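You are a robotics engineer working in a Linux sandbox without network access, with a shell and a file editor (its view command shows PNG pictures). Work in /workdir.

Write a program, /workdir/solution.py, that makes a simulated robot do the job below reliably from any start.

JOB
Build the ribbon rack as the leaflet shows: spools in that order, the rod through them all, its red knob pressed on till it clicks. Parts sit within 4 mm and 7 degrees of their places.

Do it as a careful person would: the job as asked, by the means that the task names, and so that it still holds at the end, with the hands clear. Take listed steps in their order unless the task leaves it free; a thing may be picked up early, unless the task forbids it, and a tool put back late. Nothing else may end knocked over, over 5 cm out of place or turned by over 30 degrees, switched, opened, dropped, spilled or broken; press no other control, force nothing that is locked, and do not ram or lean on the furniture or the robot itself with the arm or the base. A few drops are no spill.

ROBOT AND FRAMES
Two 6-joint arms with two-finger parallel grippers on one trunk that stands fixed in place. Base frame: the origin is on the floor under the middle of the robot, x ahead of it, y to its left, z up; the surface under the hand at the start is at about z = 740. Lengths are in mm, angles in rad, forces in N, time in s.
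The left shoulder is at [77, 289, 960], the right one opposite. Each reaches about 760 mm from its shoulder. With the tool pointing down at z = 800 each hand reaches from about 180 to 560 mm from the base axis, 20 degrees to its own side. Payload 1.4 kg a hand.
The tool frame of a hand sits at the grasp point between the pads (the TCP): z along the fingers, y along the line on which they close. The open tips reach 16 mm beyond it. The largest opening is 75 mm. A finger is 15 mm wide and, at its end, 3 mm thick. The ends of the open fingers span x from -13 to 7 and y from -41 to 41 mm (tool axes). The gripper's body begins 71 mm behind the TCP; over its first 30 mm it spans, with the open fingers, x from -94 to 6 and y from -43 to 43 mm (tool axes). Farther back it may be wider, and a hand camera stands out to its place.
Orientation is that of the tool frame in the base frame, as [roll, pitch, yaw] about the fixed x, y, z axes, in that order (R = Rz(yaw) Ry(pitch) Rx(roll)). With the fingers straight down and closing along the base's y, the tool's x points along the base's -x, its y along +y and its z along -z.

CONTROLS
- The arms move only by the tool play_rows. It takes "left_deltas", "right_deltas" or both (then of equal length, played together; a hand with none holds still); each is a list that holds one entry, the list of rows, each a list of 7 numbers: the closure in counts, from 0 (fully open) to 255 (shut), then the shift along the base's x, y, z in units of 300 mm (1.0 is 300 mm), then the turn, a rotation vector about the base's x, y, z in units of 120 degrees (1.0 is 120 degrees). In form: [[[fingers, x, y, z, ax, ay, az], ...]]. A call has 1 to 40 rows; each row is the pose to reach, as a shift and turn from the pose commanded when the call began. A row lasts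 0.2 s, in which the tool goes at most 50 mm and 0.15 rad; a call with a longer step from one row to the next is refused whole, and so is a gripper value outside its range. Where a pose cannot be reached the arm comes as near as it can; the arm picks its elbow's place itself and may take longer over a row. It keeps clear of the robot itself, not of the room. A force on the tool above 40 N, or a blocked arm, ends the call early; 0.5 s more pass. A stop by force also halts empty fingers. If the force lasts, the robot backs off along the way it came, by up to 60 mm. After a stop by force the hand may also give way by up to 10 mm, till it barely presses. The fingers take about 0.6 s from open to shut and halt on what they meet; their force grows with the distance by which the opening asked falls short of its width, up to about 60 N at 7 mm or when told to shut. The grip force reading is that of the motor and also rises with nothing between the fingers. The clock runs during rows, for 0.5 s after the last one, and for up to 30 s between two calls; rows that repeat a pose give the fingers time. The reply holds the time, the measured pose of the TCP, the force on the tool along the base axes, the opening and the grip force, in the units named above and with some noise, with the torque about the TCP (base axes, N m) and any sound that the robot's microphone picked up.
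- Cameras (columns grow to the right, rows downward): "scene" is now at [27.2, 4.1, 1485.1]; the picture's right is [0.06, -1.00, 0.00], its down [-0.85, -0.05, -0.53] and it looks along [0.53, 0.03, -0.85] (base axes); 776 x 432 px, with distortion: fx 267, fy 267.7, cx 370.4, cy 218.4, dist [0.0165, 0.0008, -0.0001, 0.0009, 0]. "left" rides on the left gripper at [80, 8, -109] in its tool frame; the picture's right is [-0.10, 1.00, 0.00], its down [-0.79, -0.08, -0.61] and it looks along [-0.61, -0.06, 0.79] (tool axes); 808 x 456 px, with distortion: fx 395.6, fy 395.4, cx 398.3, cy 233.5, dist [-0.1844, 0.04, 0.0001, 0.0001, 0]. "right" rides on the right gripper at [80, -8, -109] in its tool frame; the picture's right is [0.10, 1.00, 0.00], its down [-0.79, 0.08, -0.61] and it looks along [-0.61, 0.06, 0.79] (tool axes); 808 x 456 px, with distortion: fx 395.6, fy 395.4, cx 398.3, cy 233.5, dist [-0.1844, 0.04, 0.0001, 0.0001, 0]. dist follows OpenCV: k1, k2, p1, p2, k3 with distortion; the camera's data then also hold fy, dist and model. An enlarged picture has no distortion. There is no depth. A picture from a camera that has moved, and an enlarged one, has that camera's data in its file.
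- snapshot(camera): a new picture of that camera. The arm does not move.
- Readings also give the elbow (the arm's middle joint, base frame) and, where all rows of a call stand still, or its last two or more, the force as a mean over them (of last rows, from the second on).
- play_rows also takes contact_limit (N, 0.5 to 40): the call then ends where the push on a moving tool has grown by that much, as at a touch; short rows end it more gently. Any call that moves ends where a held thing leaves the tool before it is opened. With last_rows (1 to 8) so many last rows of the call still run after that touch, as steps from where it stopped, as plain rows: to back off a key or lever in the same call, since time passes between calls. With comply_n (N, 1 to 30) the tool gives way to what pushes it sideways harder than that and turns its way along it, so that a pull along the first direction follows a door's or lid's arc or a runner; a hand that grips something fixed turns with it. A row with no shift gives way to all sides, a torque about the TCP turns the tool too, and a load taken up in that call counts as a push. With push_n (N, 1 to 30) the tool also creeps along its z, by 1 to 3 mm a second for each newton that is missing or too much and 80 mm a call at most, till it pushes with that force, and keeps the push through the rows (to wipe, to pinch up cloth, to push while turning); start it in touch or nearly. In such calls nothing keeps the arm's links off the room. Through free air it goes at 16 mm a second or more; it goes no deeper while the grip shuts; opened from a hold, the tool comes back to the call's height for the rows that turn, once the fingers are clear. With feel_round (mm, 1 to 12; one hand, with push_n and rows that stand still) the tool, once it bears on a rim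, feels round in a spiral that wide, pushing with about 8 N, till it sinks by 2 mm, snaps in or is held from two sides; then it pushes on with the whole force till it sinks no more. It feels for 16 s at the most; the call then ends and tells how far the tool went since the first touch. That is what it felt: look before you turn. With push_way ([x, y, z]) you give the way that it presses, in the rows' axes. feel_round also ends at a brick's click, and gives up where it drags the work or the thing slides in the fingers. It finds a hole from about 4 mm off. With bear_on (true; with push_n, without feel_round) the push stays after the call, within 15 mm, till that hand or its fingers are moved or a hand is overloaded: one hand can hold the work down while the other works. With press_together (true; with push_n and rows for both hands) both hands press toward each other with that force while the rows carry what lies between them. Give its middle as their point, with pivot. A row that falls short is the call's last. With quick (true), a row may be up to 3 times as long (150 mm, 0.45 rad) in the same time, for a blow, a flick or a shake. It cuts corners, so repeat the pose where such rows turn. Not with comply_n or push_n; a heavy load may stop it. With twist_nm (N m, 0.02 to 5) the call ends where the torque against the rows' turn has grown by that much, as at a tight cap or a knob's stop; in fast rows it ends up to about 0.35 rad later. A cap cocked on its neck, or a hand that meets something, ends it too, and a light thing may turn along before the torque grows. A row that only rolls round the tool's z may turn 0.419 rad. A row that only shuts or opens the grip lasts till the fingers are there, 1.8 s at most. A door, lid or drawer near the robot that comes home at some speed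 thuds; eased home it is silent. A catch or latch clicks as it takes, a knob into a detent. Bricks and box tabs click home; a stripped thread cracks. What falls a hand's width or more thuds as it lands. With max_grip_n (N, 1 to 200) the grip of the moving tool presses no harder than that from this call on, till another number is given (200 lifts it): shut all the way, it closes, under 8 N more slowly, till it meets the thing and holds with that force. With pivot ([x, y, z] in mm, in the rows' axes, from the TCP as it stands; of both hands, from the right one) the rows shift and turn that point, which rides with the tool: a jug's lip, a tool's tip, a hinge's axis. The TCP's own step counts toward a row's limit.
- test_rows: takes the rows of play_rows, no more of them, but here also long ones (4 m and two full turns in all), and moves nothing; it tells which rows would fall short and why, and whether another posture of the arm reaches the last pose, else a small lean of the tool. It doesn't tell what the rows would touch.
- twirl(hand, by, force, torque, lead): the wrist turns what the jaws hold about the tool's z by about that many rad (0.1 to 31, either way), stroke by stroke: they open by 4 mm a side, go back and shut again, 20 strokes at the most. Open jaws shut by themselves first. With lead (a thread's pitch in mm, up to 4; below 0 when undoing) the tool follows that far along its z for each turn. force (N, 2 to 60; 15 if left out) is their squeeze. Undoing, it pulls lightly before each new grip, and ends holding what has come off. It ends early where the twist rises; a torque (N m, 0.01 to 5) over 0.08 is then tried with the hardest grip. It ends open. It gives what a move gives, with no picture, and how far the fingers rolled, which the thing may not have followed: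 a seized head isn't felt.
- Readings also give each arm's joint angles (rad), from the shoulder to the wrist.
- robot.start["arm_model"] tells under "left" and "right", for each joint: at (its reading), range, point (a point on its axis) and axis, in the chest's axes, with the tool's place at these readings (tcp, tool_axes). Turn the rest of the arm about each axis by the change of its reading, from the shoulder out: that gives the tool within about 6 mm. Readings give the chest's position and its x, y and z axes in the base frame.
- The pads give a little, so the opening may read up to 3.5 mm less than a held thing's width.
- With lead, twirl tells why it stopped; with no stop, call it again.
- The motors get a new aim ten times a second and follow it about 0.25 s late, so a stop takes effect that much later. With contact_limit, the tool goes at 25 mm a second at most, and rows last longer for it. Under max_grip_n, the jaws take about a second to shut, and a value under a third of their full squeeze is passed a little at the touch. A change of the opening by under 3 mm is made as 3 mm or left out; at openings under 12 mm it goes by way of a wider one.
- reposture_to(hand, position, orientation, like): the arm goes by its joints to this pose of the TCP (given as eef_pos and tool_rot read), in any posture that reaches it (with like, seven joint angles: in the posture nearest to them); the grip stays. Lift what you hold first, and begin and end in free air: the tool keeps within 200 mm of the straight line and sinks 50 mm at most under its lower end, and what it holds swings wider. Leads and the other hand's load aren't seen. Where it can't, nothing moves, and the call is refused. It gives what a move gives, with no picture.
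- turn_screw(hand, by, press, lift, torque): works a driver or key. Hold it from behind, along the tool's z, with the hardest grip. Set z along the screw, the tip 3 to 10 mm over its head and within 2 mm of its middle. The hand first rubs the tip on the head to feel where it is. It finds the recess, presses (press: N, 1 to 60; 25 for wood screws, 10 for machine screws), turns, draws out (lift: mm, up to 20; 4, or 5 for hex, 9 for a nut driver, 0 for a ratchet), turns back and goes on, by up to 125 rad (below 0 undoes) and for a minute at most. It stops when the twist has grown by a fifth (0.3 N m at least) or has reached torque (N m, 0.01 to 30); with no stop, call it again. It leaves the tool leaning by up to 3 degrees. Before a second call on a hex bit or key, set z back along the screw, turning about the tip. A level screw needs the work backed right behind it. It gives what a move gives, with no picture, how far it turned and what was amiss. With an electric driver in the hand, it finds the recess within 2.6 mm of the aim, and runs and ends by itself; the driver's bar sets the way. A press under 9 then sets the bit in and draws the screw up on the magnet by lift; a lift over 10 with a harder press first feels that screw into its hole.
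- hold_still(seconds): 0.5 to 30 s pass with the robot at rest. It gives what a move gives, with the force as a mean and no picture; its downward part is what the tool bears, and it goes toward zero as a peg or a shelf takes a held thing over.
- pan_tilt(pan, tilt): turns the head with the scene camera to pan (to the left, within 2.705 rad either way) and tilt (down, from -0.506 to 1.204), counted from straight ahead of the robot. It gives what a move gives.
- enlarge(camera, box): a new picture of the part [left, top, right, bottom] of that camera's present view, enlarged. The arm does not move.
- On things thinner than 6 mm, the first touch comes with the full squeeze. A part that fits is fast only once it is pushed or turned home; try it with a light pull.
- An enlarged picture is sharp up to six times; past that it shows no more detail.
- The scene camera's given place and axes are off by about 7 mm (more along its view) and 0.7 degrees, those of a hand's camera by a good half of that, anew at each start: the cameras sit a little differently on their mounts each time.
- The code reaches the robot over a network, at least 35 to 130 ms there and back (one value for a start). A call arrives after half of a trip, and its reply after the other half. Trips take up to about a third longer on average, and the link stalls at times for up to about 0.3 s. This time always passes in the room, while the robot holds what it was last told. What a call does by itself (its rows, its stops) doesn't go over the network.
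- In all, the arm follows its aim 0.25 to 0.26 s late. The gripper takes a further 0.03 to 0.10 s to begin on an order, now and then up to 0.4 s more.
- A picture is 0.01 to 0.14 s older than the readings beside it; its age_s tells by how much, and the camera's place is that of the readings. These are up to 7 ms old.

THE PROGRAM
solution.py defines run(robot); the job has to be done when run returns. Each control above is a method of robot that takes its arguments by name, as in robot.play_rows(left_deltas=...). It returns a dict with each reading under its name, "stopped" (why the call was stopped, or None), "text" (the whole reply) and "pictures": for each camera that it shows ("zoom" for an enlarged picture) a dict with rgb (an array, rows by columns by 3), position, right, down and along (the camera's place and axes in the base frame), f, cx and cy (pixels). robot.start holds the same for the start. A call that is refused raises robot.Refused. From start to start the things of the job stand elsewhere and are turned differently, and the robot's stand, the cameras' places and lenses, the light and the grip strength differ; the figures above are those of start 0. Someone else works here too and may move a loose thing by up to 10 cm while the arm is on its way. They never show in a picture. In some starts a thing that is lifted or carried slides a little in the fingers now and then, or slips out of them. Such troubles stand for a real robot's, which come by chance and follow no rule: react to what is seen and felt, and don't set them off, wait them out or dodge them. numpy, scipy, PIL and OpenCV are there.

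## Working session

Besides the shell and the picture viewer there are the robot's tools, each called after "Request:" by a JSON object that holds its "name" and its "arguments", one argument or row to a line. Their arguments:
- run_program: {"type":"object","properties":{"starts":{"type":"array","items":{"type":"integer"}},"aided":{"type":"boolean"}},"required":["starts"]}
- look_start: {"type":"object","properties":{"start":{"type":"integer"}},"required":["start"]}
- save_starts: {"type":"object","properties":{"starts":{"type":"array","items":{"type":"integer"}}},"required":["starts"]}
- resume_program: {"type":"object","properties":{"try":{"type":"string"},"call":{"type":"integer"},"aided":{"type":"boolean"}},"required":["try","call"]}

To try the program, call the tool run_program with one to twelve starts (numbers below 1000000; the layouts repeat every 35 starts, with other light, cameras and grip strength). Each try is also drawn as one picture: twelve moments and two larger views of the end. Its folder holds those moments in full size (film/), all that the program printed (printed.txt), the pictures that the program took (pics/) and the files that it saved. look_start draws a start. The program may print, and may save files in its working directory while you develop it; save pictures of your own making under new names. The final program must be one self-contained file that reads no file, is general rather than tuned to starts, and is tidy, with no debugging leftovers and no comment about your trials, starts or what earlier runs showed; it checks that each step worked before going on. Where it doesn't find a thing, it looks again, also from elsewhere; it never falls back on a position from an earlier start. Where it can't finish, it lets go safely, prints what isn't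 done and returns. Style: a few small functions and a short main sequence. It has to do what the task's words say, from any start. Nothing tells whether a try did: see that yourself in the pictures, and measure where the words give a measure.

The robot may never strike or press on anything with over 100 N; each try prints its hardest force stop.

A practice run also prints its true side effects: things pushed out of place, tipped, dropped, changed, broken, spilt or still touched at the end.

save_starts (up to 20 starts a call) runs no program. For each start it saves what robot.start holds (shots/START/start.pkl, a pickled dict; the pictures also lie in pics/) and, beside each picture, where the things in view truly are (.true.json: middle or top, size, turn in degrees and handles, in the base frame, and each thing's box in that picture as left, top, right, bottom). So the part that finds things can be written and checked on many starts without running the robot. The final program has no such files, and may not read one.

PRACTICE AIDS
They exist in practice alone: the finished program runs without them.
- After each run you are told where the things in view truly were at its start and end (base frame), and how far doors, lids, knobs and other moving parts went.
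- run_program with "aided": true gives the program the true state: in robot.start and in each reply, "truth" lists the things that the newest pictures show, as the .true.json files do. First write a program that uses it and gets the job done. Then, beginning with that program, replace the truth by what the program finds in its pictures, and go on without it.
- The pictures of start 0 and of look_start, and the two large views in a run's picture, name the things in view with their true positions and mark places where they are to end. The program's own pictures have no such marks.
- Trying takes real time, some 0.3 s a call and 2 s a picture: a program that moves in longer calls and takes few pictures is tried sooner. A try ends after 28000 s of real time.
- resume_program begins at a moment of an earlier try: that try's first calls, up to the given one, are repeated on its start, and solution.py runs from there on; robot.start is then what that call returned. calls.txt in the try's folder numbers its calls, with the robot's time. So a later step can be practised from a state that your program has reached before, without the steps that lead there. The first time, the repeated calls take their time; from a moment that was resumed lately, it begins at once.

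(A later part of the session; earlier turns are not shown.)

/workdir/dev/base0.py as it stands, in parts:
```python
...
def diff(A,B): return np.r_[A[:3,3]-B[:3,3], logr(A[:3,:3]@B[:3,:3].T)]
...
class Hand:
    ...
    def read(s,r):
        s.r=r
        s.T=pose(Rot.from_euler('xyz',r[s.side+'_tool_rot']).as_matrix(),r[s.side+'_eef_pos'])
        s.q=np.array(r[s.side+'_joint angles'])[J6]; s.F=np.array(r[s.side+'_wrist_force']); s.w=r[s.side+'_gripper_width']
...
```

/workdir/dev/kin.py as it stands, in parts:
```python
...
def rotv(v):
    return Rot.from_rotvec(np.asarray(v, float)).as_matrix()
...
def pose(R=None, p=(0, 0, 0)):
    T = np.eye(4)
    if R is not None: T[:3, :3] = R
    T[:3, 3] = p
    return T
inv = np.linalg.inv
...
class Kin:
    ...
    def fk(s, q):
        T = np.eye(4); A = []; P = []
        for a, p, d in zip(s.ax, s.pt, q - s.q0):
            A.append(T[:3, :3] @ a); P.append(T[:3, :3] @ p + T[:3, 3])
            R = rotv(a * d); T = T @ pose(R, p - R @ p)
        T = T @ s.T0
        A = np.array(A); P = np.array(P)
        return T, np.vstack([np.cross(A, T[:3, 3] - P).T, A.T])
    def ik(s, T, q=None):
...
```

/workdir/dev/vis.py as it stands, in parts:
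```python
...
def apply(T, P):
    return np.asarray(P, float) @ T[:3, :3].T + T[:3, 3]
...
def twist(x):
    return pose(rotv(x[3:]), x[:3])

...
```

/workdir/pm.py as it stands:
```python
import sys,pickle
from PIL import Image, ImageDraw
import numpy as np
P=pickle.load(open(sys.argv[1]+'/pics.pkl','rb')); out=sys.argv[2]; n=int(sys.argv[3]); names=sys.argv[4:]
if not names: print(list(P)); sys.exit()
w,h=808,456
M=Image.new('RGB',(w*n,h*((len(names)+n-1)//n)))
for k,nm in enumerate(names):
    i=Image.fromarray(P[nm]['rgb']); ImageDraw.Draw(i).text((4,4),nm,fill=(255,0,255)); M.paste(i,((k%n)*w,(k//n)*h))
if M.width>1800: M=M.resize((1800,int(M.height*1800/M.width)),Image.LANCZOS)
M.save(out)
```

```bash
cd /workdir && cat > dev/an6b.py <<'E'
exec(open('/workdir/dev/meas.py').read())
out=pickle.load(open('/tmp/an6.pkl','rb'))
def skew(v): return np.array([[0,-v[2],v[1]],[v[2],0,-v[0]],[-v[1],v[0],0]])
for (run,side),(rec,O,st) in out.items():
    K=Kin(st,side)
    W=np.array([1,1,1,200,200,200.])
    def design(r,model):
        T,J=K.fk(r['q']); T=r['Tr']; cols=[]; pri=[]
        if 'q' in model: cols.append(J); pri+=[.1]*6
        if 'm' in model:
            R=T[:3,:3]; cols.append(np.block([[R,0*R],[0*R,R]])); pri+=[1.,1,1,.01,.01,.01]
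        if 'w' in model:
            cols.append(np.block([[np.eye(3),-skew(T[:3,3]-O[:3,3])],[np.zeros((3,3)),np.eye(3)]])); pri+=[10.,10,10,.1,.1,.1]
        else:
            cols.append(np.block([[np.eye(3),-skew(T[:3,3]-O[:3,3])],[np.zeros((3,3)),np.eye(3)]])[:,[0,1,5]]); pri+=[.5,.5,.008]
        if 'g' in model:
            Pg=apply(T,[-20,0,-110.]); Jg=J[2]+np.cross(J[3:].T,Pg-T[:3,3])[:,2]
            cols.append(J*Jg/300); pri+=[.03]*6
        if 'b' in model:
            cols.append(J*np.sign(r['q']-r['qprev'])); pri+=[.01]*6
        if 'B' in model:
            Pg=apply(T,[-20,0,-110.]); Jg=J[2]+np.cross(J[3:].T,Pg-T[:3,3])[:,2]
            cols.append(J*np.tanh(Jg/10)); pri+=[.01]*6
        if 's' in model:
            cols.append(J*(r['q']-np.array([.5,.7,1.2,1.1,1.5,0]))); pri+=[.03]*6
        return np.hstack(cols),np.array(pri)
    print(run,side)
    for model in ('qm','wm','qmw','qmg','qmb','qmB','qms','qmgb','qmgbw','qmgbws'):
        A=np.vstack([W[:,None]*design(r,model)[0] for r in rec]); pri=design(rec[0],model)[1]
        y=np.concatenate([W*diff(r['Tt'],r['Tr']) for r in rec])
        x=np.linalg.solve(A.T@A/.25+np.diag(1/pri**2),A.T@y/.25); res=(y-A@x).reshape(-1,6)/W; res[:,3:]=np.degrees(res[:,3:])
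        print('  %-7s'%model,res.std(0),np.degrees(x[:6]) if 'q' in model else '', np.degrees(x[15:]) if model in('qmg','qmb','qmB','qms') else '')
E
python3 dev/an6b.py
```

```text
runs/011_start17 left
  qm      [1.22 1.33 1.51 0.3  0.32 0.13] [ 0.41  1.92 -2.43  4.32  2.91 -3.3 ] 
  wm      [2.17 1.84 4.28 0.45 0.69 0.31]  
  qmw     [1.1  1.09 1.21 0.27 0.32 0.11] [ 0.07  0.57 -1.14  4.19  2.5  -3.15] 
  qmg     [1.19 1.36 1.28 0.29 0.38 0.13] [ 0.41  3.31 -3.34  4.73  2.89 -3.37] [ 0.    0.77 -0.13 -2.38 -1.4  -0.24]
  qmb     [1.26 1.26 1.37 0.3  0.36 0.12] [ 0.42  2.03 -2.67  4.46  2.93 -3.33] [-0.02 -0.09 -0.04 -0.08 -0.08 -0.06]
  qmB     [1.16 1.28 1.46 0.29 0.34 0.13] [ 0.4   1.86 -2.61  4.47  2.88 -3.33] [ 0.   -0.02  0.03 -0.13 -0.22  0.02]
  qms     [0.9  1.08 1.46 0.29 0.42 0.27] [ 0.45  3.2  -4.28  4.91  2.92 -3.28] [-1.15 -0.03  0.74  0.03 -0.14 -0.02]
  qmgb    [1.22 1.3  1.21 0.29 0.4  0.12] [ 0.42  3.24 -3.29  4.73  2.91 -3.37] 
  qmgbw   [1.09 0.9  1.08 0.24 0.32 0.09] [ 0.21 -0.31  1.24  4.81  2.47 -3.12] 
  qmgbws  [0.95 0.85 0.96 0.22 0.28 0.12] [ 0.24  4.61 -3.29  4.79  2.39 -3.17] 
runs/011_start17 right
  qm      [0.85 0.9  0.68 0.2  0.19 0.15] [-0.57  0.63 -0.15  0.97 -0.14  1.24] 
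  wm      [1.04 1.16 1.3  0.31 0.21 0.16]  
  qmw     [0.73 0.81 0.54 0.19 0.19 0.14] [-0.67  0.1  -0.41  1.62 -0.33  1.26] 
  qmg     [0.77 0.84 0.53 0.19 0.18 0.14] [-0.57  0.98 -2.16  1.11 -0.17  1.26] [ 0.    0.2  -1.98  0.04 -1.18 -1.18]
  qmb     [0.81 0.9  0.63 0.19 0.2  0.15] [-0.58  0.68 -0.31  1.07 -0.15  1.25] [ 0.    0.01  0.07  0.03 -0.02  0.  ]
  qmB     [0.84 0.84 0.66 0.2  0.17 0.15] [-0.58  0.6  -0.23  0.92 -0.17  1.28] [ 0.   -0.01  0.   -0.17 -0.1  -0.15]
  qms     [0.81 0.87 0.62 0.19 0.18 0.13] [-0.6   0.55 -0.17  1.04 -0.16  1.24] [ 0.15 -0.39 -0.3  -0.44 -0.14 -0.01]
  qmgb    [0.75 0.83 0.53 0.19 0.19 0.15] [-0.58  0.95 -2.06  1.11 -0.17  1.27] 
  qmgbw   [0.71 0.81 0.51 0.18 0.18 0.14] [-0.6  -0.31 -0.75  1.8  -0.3   1.28] 
  qmgbws  [0.67 0.78 0.53 0.18 0.18 0.13] [-0.64 -1.74 -0.61  2.43 -0.22  1.2 ] 
runs/011_start8 left
  qm      [1.3  1.22 1.66 0.3  0.28 0.18] [-0.03 -0.79  1.91 -4.17 -1.18  0.37] 
  wm      [1.3  1.72 3.78 0.45 0.66 0.28]  
  qmw     [0.85 1.11 0.56 0.29 0.26 0.14] [-0.51  0.12  0.73 -3.81 -2.07  0.55] 
  qmg     [1.38 1.28 1.5  0.3  0.28 0.18] [-0.02 -2.41  1.45 -4.31 -1.17  0.4 ] [ 0.   -0.91 -0.99 -0.06 -0.59 -0.08]
  qmb     [1.14 1.26 1.71 0.29 0.31 0.16] [-0.03 -1.25  2.6  -4.49 -1.16  0.41] [ 0.05 -0.04 -0.19 -0.01 -0.05 -0.09]
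  qmB     [1.27 1.23 1.67 0.3  0.28 0.18] [-0.03 -0.78  1.84 -4.14 -1.18  0.38] [ 0.    0.01 -0.02 -0.05 -0.01 -0.05]
  qms     [1.25 1.26 1.65 0.29 0.31 0.19] [-0.03 -2.4   4.34 -5.15 -1.17  0.4 ] [ 0.85 -1.11 -2.13 -1.48  0.02 -0.08]
  qmgb    [1.17 1.33 1.57 0.28 0.31 0.16] [-0.03 -2.89  2.25 -4.52 -1.14  0.44] 
  qmgbw   [0.77 1.1  0.49 0.27 0.24 0.09] [-0.56 -0.37 -0.11 -3.6  -1.99  0.59] 
  qmgbws  [0.74 1.1  0.5  0.27 0.24 0.09] [-0.58 -0.41 -0.39 -3.34 -1.99  0.59] 
runs/011_start8 right
  qm      [0.71 0.58 0.59 0.18 0.17 0.13] [0.12 0.38 0.04 0.81 1.74 2.38] 
  wm      [0.81 0.96 2.57 0.2  0.34 0.21]  
  qmw     [0.7  0.53 0.61 0.17 0.16 0.12] [0.07 0.22 0.28 0.62 1.62 2.41] 
  qmg     [0.67 0.5  0.56 0.17 0.11 0.12] [ 0.11 -0.1  -0.4   0.83  1.72  2.38] [ 0.   -0.28 -0.33 -2.01 -1.47 -0.63]
  qmb     [0.72 0.54 0.58 0.18 0.17 0.13] [ 0.13  0.47 -0.13  0.9   1.74  2.37] [-0.02  0.01  0.01 -0.04  0.03 -0.01]
  qmB     [0.66 0.53 0.59 0.18 0.13 0.12] [ 0.12  0.38 -0.01  0.32  1.75  2.42] [ 0.   -0.    0.   -0.59 -0.   -0.1 ]
  qms     [0.69 0.51 0.59 0.18 0.13 0.14] [ 0.13  0.49 -0.28  0.99  1.73  2.34] [-0.15 -0.01 -0.15 -0.52 -0.19 -0.03]
  qmgb    [0.66 0.48 0.56 0.17 0.11 0.12] [ 0.12 -0.12 -0.42  0.88  1.71  2.39] 
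  qmgbw   [0.64 0.48 0.57 0.16 0.11 0.11] [ 0.08 -0.2   0.28  0.68  1.62  2.4 ] 
  qmgbws  [0.66 0.46 0.56 0.16 0.11 0.11] [0.08 0.33 0.12 0.52 1.62 2.42] 
runs/011_start10 left
  qm      [0.96 1.17 0.92 0.29 0.28 0.16] [-1.11  0.56  0.07  2.54  1.13  4.51] 
  wm      [1.67 1.74 3.56 0.39 0.44 0.2 ]  
  qmw     [0.94 0.93 0.63 0.27 0.28 0.16] [-1.18 -0.81  1.24  2.16  0.77  4.76] 
  qmg     [0.86 1.24 0.77 0.3  0.25 0.16] [-1.12  1.64 -1.47  3.01  1.1   4.37] [ 0.    0.52 -0.73 -2.84 -1.42  0.29]
  qmb     [0.83 1.14 0.97 0.29 0.27 0.17] [-1.11  0.67 -0.23  2.72  1.11  4.47] [-0.06  0.01  0.07 -0.05 -0.12 -0.08]
  qmB     [0.87 1.19 0.91 0.28 0.24 0.16] [-1.11  0.61 -0.37  2.82  1.12  4.47] [ 0.   -0.01  0.   -0.25 -0.15  0.11]
  qms     [0.89 1.04 0.87 0.32 0.26 0.25] [-1.06  1.49 -1.52  3.2   1.13  4.46] [-0.8  -0.09  0.46 -0.19 -0.35 -0.01]
  qmgb    [0.8  1.18 0.75 0.31 0.26 0.17] [-1.11  1.93 -1.59  3.01  1.1   4.38] 
  qmgbw   [0.83 0.85 0.6  0.27 0.25 0.16] [-1.23 -0.29  1.06  2.54  0.79  4.7 ] 
  qmgbws  [0.76 0.85 0.57 0.26 0.25 0.16] [-1.3   1.48  0.78  1.83  0.83  4.72] 
runs/011_start10 right
  qm      [0.71 0.87 0.74 0.22 0.17 0.11] [-0.97  0.9  -0.59  1.48 -1.2  -1.12] 
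  wm      [1.08 1.36 2.27 0.39 0.19 0.19]  
  qmw     [0.59 0.8  0.45 0.22 0.17 0.11] [-1.06  0.36 -0.88  2.28 -1.39 -1.06] 
  qmg     [0.62 0.88 0.53 0.2  0.15 0.1 ] [-0.97  1.81 -2.2   1.65 -1.21 -1.11] [ 0.    0.52 -1.38 -0.08 -1.18 -1.61]
  qmb     [0.6  0.74 0.72 0.2  0.15 0.12] [-0.98  1.02 -0.63  1.4  -1.2  -1.05] [-0.06 -0.1  -0.05  0.02 -0.09 -0.06]
  qmB     [0.65 0.86 0.71 0.2  0.16 0.11] [-0.97  0.85 -0.66  1.44 -1.2  -1.06] [ 0.   -0.01  0.01 -0.15 -0.12 -0.19]
  qms     [0.63 0.78 0.56 0.19 0.15 0.14] [-0.91  1.17 -0.84  1.42 -1.19 -1.1 ] [-0.41 -0.71 -0.24 -0.2  -0.26 -0.05]
  qmgb    [0.54 0.71 0.53 0.19 0.15 0.12] [-0.97  1.89 -2.1   1.48 -1.19 -1.01] 
  qmgbw   [0.54 0.67 0.38 0.19 0.15 0.11] [-1.11  1.28 -1.87  1.99 -1.41 -0.94] 
  qmgbws  [0.52 0.65 0.32 0.2  0.15 0.11] [-1.09  0.52 -1.75  2.49 -1.39 -0.97] 
```

```bash
cd /workdir && cat > dev/an6c.py <<'E'
exec(open('/workdir/dev/meas.py').read())
from scipy.optimize import least_squares
out=pickle.load(open('/tmp/an6.pkl','rb'))
for (run,side),(rec,O,st) in out.items():
    K=Kin(st,side); W=np.array([1,1,1,200,200,200.])
    print(run,side)
    for r in rec:
        r['qq']=K.ik(r['Tr'],r['q'])[0]; T,J=K.fk(r['qq']); r['T0']=T
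        Pg=apply(T,[-20,0,-110.]); r['Jg']=(J[2]+np.cross(J[3:].T,Pg-T[:3,3])[:,2])/300
    for model in ('q','qm','qt','qa','qM','qmg','qmb','qmB','qMgb','qtMgbB'):
        pri=np.r_[[.1]*6,[1.,1,1,.01,.01,.01] if 'm' in model else [10,10,10,.01,.01,.01] if 'M' in model else [1e-6]*6,.5,.5,10 if 't' in model else 1e-6,1e-6,1e-6,.008,[10 if 'a' in model else 1e-6]*3,
           [.03 if 'g' in model else 1e-7]*6,[.01 if 'b' in model else 1e-7]*6,[.01 if 'B' in model else 1e-7]*6]
        if 't' in model: pri[12:14]=10
        def res(z):
            x=z*pri; R=[]
            for r in rec:
                dq=x[:6]+x[21:27]*r['Jg']+x[27:33]*np.sign(r['q']-r['qprev'])+x[33:39]*np.tanh(r['Jg']*30)
                T=K.fk(r['qq']+dq)[0]@inv(r['T0'])@r['Tr']@twist(x[6:12])
                az=r['q'][0]*(-1 if side=='left' else 1)
                T[:3,3]+=rotv([0,0,az])@x[18:21]
                T=O@twist(x[12:18])@inv(O)@T if 't' not in model else pose(None,x[12:15])@O@twist(np.r_[0,0,0,x[15:18]])@inv(O)@T
                R.append(W*diff(r['Tt'],T)/.5)
            return np.r_[np.concatenate(R),z]
        s=least_squares(res,np.zeros(len(pri)),max_nfev=5,method='lm'); x=s.x*pri
        e=s.fun[:-len(pri)].reshape(-1,6)*.5/W; e[:,3:]=np.degrees(e[:,3:])
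        print('  %-7s'%model,np.sqrt((e**2).mean(0)),np.degrees(x[:6]),x[6:9] if 'M' in model or 'm' in model else x[12:15] if 't' in model else x[18:21],np.degrees(x[21:27]+x[27:33]+x[33:39]))
E
time python3 dev/an6c.py
```

```text
runs/011_start17 left
  q       [1.1  2.06 1.6  0.38 0.32 0.13] [ 0.46  1.86 -1.6   3.44  2.96 -3.24] [0. 0. 0.] [-0. -0.  0. -0.  0. -0.]
  qm      [1.15 1.36 1.56 0.3  0.33 0.13] [ 0.45  1.93 -2.34  4.16  2.98 -3.21] [ 1.42 -0.24  2.78] [ 0. -0.  0. -0. -0. -0.]
  qt      [0.97 1.73 1.43 0.37 0.33 0.13] [ 0.64  0.59 -1.25  4.43  2.96 -3.23] [12.18 -5.35 -7.59] [ 0. -0. -0.  0. -0. -0.]
  qa      [1.29 2.19 1.4  0.38 0.32 0.13] [ 0.31  1.06 -1.48  4.15  2.96 -3.35] [ 4.56 -1.26 -5.2 ] [-0. -0. -0. -0. -0.  0.]
  qM      [1.18 1.34 1.55 0.31 0.33 0.13] [ 0.45  1.92 -2.39  4.21  2.98 -3.27] [ 1.45 -0.28  3.09] [-0. -0. -0. -0. -0. -0.]
  qmg     [1.12 1.39 1.33 0.3  0.38 0.13] [ 0.45  3.46 -3.53  4.58  2.96 -3.25] [ 1.76 -0.16  3.77] [-0.    0.85 -0.42 -1.94 -1.22 -0.05]
  qmb     [1.18 1.28 1.42 0.31 0.37 0.11] [ 0.46  2.03 -2.56  4.28  3.   -3.21] [ 1.52 -0.13  3.02] [-0.02 -0.1  -0.05 -0.08 -0.07 -0.06]
  qmB     [1.1  1.32 1.52 0.3  0.34 0.12] [ 0.45  1.88 -2.51  4.29  2.95 -3.21] [ 1.86 -0.22  3.7 ] [ 0.   -0.02  0.02 -0.11 -0.21  0.04]
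  qMgb    [1.16 1.29 1.24 0.3  0.4  0.11] [ 0.46  3.3  -3.51  4.69  2.97 -3.27] [ 1.9  -0.1   4.38] [-0.02  0.68 -0.3  -2.12 -1.45 -0.2 ]
  qtMgbB  [0.9  0.94 1.27 0.26 0.34 0.1 ] [ 0.67 -0.29  0.28  4.64  2.96 -3.15] [ 2.03 -0.36  2.81] [ 0.05 -0.6   1.78 -4.54 -1.18 -0.17]
runs/011_start17 right
  q       [1.08 1.04 0.59 0.23 0.19 0.15] [-0.58  0.65 -0.23  1.03 -0.21  1.07] [0. 0. 0.] [ 0. -0.  0. -0. -0. -0.]
  qm      [0.84 0.9  0.68 0.2  0.19 0.15] [-0.58  0.63 -0.15  0.96 -0.15  1.21] [-0.74  0.47 -0.1 ] [ 0. -0.  0. -0. -0.  0.]
  qt      [1.05 1.04 0.54 0.23 0.19 0.15] [-0.43  0.38 -0.35  1.4  -0.2   1.09] [ 1.74 -0.51 -2.57] [ 0. -0.  0. -0. -0. -0.]
  qa      [1.01 1.03 0.56 0.23 0.19 0.15] [-0.64  0.19 -0.23  1.48 -0.21  1.02] [ 1.79  0.56 -3.39] [-0. -0.  0. -0. -0.  0.]
  qM      [0.84 0.9  0.68 0.2  0.19 0.15] [-0.58  0.63 -0.15  0.96 -0.15  1.09] [-0.75  0.57 -0.11] [ 0. -0.  0. -0. -0.  0.]
  qmg     [0.76 0.85 0.53 0.19 0.18 0.14] [-0.58  1.   -2.13  1.11 -0.18  1.23] [-0.67  0.48  0.51] [-0.    0.21 -1.94  0.04 -1.19 -1.23]
  qmb     [0.81 0.91 0.62 0.19 0.2  0.15] [-0.59  0.68 -0.31  1.07 -0.15  1.21] [-0.74  0.54  0.17] [ 0.    0.01  0.06  0.02 -0.02  0.  ]
  qmB     [0.83 0.84 0.66 0.2  0.17 0.15] [-0.58  0.6  -0.23  0.91 -0.17  1.25] [-0.56  0.47  0.39] [ 0.   -0.01  0.   -0.16 -0.11 -0.15]
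  qMgb    [0.74 0.84 0.53 0.19 0.19 0.15] [-0.58  0.95 -2.03  1.11 -0.18  1.12] [-0.67  0.62  0.65] [ 0.01  0.19 -1.79 -0.12 -1.23 -1.27]
  qtMgbB  [0.74 0.79 0.57 0.18 0.18 0.14] [-0.42 -0.35 -0.99  1.87 -0.16  1.1 ] [-0.81  0.59 -1.4 ] [-0.   -0.27 -0.36 -0.72 -0.7  -0.27]
runs/011_start8 left
  q       [1.37 1.25 1.69 0.31 0.34 0.19] [-0.04 -0.85  1.96 -4.16 -1.22  0.33] [-0. -0.  0.] [ 0.  0. -0.  0. -0. -0.]
  qm      [1.4  1.24 1.68 0.3  0.34 0.19] [-0.03 -0.79  1.99 -4.25 -1.19  0.33] [ 0.22 -0.1  -0.69] [ 0.  0. -0.  0. -0. -0.]
  qt      [0.98 1.25 1.58 0.33 0.31 0.19] [-0.5  -0.11  0.61 -3.64 -1.23  0.3 ] [-13.12   2.44  -0.59] [ 0.  0. -0. -0.  0. -0.]
  qa      [1.11 1.65 1.56 0.32 0.29 0.19] [-0.47  0.01  0.57 -3.72 -1.26  0.1 ] [-7.57 -3.71  0.14] [ 0.  0. -0.  0. -0. -0.]
  qM      [1.4  1.24 1.68 0.3  0.34 0.19] [-0.03 -0.78  2.   -4.27 -1.19  0.31] [ 0.22 -0.13 -0.77] [ 0.  0. -0.  0. -0. -0.]
  qmg     [1.47 1.29 1.52 0.3  0.32 0.19] [-0.03 -2.38  1.44 -4.4  -1.18  0.35] [ 0.32 -0.06 -0.24] [ 0.   -0.9  -1.11  0.24 -0.41 -0.18]
  qmb     [1.22 1.28 1.73 0.29 0.35 0.17] [-0.03 -1.26  2.71 -4.59 -1.17  0.37] [ 0.18  0.1  -0.42] [ 0.06 -0.04 -0.19 -0.01 -0.05 -0.08]
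  qmB     [1.38 1.25 1.68 0.3  0.34 0.19] [-0.03 -0.77  1.94 -4.24 -1.19  0.34] [ 0.22 -0.1  -0.62] [ 0.    0.01 -0.02 -0.03  0.01 -0.06]
  qMgb    [1.25 1.34 1.59 0.28 0.35 0.17] [-0.03 -2.88  2.28 -4.63 -1.14  0.42] [ 0.24  0.06 -0.05] [ 0.06 -1.11 -0.88  0.1  -0.02 -1.27]
  qtMgbB  [0.87 1.26 1.46 0.28 0.27 0.15] [-0.51 -0.04 -1.67 -4.01 -1.14  0.33] [-0.01 -0.27  1.34] [-0.   -0.19 -2.71 -1.06  1.05 -0.08]
runs/011_start8 right
  q       [0.8  0.66 0.64 0.18 0.21 0.14] [0.12 0.49 0.07 0.77 1.69 2.5 ] [-0. -0.  0.] [-0. -0.  0. -0.  0.  0.]
  qm      [0.71 0.58 0.58 0.18 0.17 0.13] [0.12 0.41 0.01 0.85 1.71 2.39] [ 0.63 -0.22  0.85] [-0.  0.  0. -0.  0.  0.]
  qt      [0.8  0.62 0.65 0.18 0.21 0.14] [0.27 0.35 0.24 0.75 1.69 2.49] [ 2.81  0.24 -0.26] [-0. -0.  0. -0.  0. -0.]
  qa      [0.82 0.62 0.63 0.19 0.21 0.13] [-0.07  0.49  0.21  0.65  1.68  2.39] [0.56 1.67 0.62] [-0. -0.  0. -0.  0. -0.]
  qM      [0.71 0.58 0.58 0.18 0.17 0.13] [ 0.12  0.4  -0.    0.86  1.71  2.44] [ 0.66 -0.27  0.96] [-0. -0.  0. -0.  0. -0.]
  qmg     [0.67 0.51 0.57 0.17 0.12 0.12] [ 0.11 -0.06 -0.34  0.86  1.69  2.39] [ 0.88 -0.2   1.77] [-0.   -0.27 -0.22 -2.09 -1.47 -0.54]
  qmb     [0.71 0.54 0.57 0.18 0.17 0.13] [ 0.12  0.5  -0.17  0.93  1.7   2.39] [ 0.61 -0.24  0.88] [-0.02  0.01  0.01 -0.04  0.03 -0.01]
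  qmB     [0.66 0.53 0.59 0.18 0.13 0.12] [ 0.12  0.41 -0.04  0.38  1.72  2.42] [ 0.57 -0.17  1.  ] [-0.   -0.    0.   -0.58 -0.   -0.09]
  qMgb    [0.66 0.49 0.57 0.17 0.11 0.12] [ 0.11 -0.14 -0.35  0.95  1.67  2.46] [ 1.   -0.26  2.12] [-0.01 -0.34 -0.06 -2.17 -1.9  -0.58]
  qtMgbB  [0.61 0.47 0.55 0.14 0.1  0.11] [ 0.2   0.41 -0.11 -0.    1.67  2.48] [ 1.19 -0.21  2.99] [-0.01 -0.11 -0.33 -1.15 -2.77 -0.19]
runs/011_start10 left
  q       [0.94 1.46 0.9  0.41 0.3  0.17] [-1.12  0.53  0.32  2.23  1.    4.58] [-0. -0.  0.] [-0.  0.  0. -0. -0. -0.]
  qm      [0.98 1.16 0.9  0.29 0.29 0.15] [-1.16  0.59  0.09  2.53  1.    4.59] [ 0.62 -0.55  0.59] [-0. -0.  0. -0. -0.  0.]
  qt      [0.82 1.3  0.76 0.41 0.3  0.16] [ 0.31 -0.14  1.02  2.25  1.    4.66] [14.77  4.74 -1.6 ] [-0.  0. -0. -0. -0. -0.]
  qa      [1.01 1.62 0.75 0.41 0.29 0.17] [-1.14  0.02  0.83  2.27  0.99  4.53] [ 4.71 -0.08 -1.32] [-0. -0. -0. -0. -0. -0.]
  qM      [0.98 1.16 0.9  0.29 0.29 0.15] [-1.16  0.58  0.08  2.54  1.    4.45] [ 0.63 -0.66  0.65] [-0. -0.  0. -0. -0. -0.]
  qmg     [0.88 1.22 0.73 0.31 0.26 0.15] [-1.17  1.76 -1.64  2.99  0.97  4.43] [ 1.01 -0.47  1.79] [-0.    0.58 -0.94 -2.42 -1.28  0.28]
  qmb     [0.85 1.13 0.94 0.3  0.27 0.16] [-1.16  0.7  -0.21  2.7   0.98  4.56] [ 0.71 -0.52  1.06] [-0.06  0.01  0.07 -0.04 -0.12 -0.07]
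  qmB     [0.9  1.17 0.9  0.29 0.25 0.15] [-1.16  0.64 -0.32  2.78  0.99  4.55] [ 1.02 -0.47  1.85] [-0.   -0.01  0.   -0.24 -0.14  0.11]
  qMgb    [0.82 1.16 0.71 0.31 0.27 0.16] [-1.16  1.99 -1.74  3.04  0.97  4.33] [ 0.93 -0.53  1.76] [-0.07  0.72 -0.88 -2.16 -0.67  0.31]
  qtMgbB  [0.84 0.85 0.68 0.27 0.24 0.16] [ 0.29 -0.15  1.18  2.5   0.97  4.56] [ 1.22 -0.54  1.87] [-0.03 -0.02  0.5  -0.94 -1.57  0.  ]
runs/011_start10 right
  q       [0.75 0.97 0.83 0.26 0.19 0.11] [-0.95  1.09 -0.6   1.43 -1.18 -1.3 ] [-0.  0.  0.] [-0. -0.  0.  0. -0. -0.]
  qm      [0.7  0.86 0.76 0.22 0.17 0.11] [-0.97  0.92 -0.61  1.49 -1.17 -1.12] [0.18 0.48 1.38] [-0. -0.  0. -0. -0. -0.]
  qt      [0.69 0.83 0.53 0.26 0.19 0.11] [-0.94  0.5  -1.01  2.41 -1.18 -1.32] [ 2.29  1.67 -5.92] [-0. -0.  0. -0.  0. -0.]
  qa      [0.71 0.84 0.53 0.26 0.19 0.11] [-1.13  0.54 -1.02  2.38 -1.19 -1.38] [ 1.39  1.56 -5.69] [-0. -0.  0. -0. -0. -0.]
  qM      [0.71 0.86 0.75 0.22 0.17 0.11] [-0.97  0.91 -0.62  1.52 -1.17 -1.24] [0.2  0.58 1.52] [-0. -0.  0. -0. -0. -0.]
  qmg     [0.61 0.87 0.54 0.2  0.15 0.1 ] [-0.96  1.85 -2.23  1.67 -1.18 -1.14] [0.27 0.42 1.69] [-0.    0.53 -1.38 -0.05 -1.14 -1.61]
  qmb     [0.59 0.73 0.73 0.2  0.15 0.12] [-0.98  1.04 -0.65  1.42 -1.17 -1.07] [-0.05  0.55  0.82] [-0.06 -0.1  -0.05  0.02 -0.09 -0.06]
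  qmB     [0.64 0.86 0.73 0.2  0.16 0.11] [-0.97  0.87 -0.67  1.45 -1.17 -1.08] [0.41 0.5  1.88] [-0.   -0.01  0.01 -0.14 -0.12 -0.19]
  qMgb    [0.55 0.7  0.53 0.2  0.15 0.12] [-0.97  1.89 -2.13  1.53 -1.16 -1.18] [0.01 0.66 1.17] [-0.07  0.48 -1.42 -0.36 -0.84 -0.85]
  qtMgbB  [0.53 0.68 0.52 0.2  0.14 0.12] [-0.85  1.11 -1.51  1.89 -1.16 -1.18] [-0.02  0.6   0.39] [-0.06  0.2  -0.69 -0.65 -1.05 -0.15]
real	0m46.777s
user	0m46.916s
sys	0m0.036s
```

```bash
cd /workdir
python3 pm.py runs/009_start22 /tmp/a.png 2 g0z f0z g45z f45z g90z f90z
```

```text
(no output)
```

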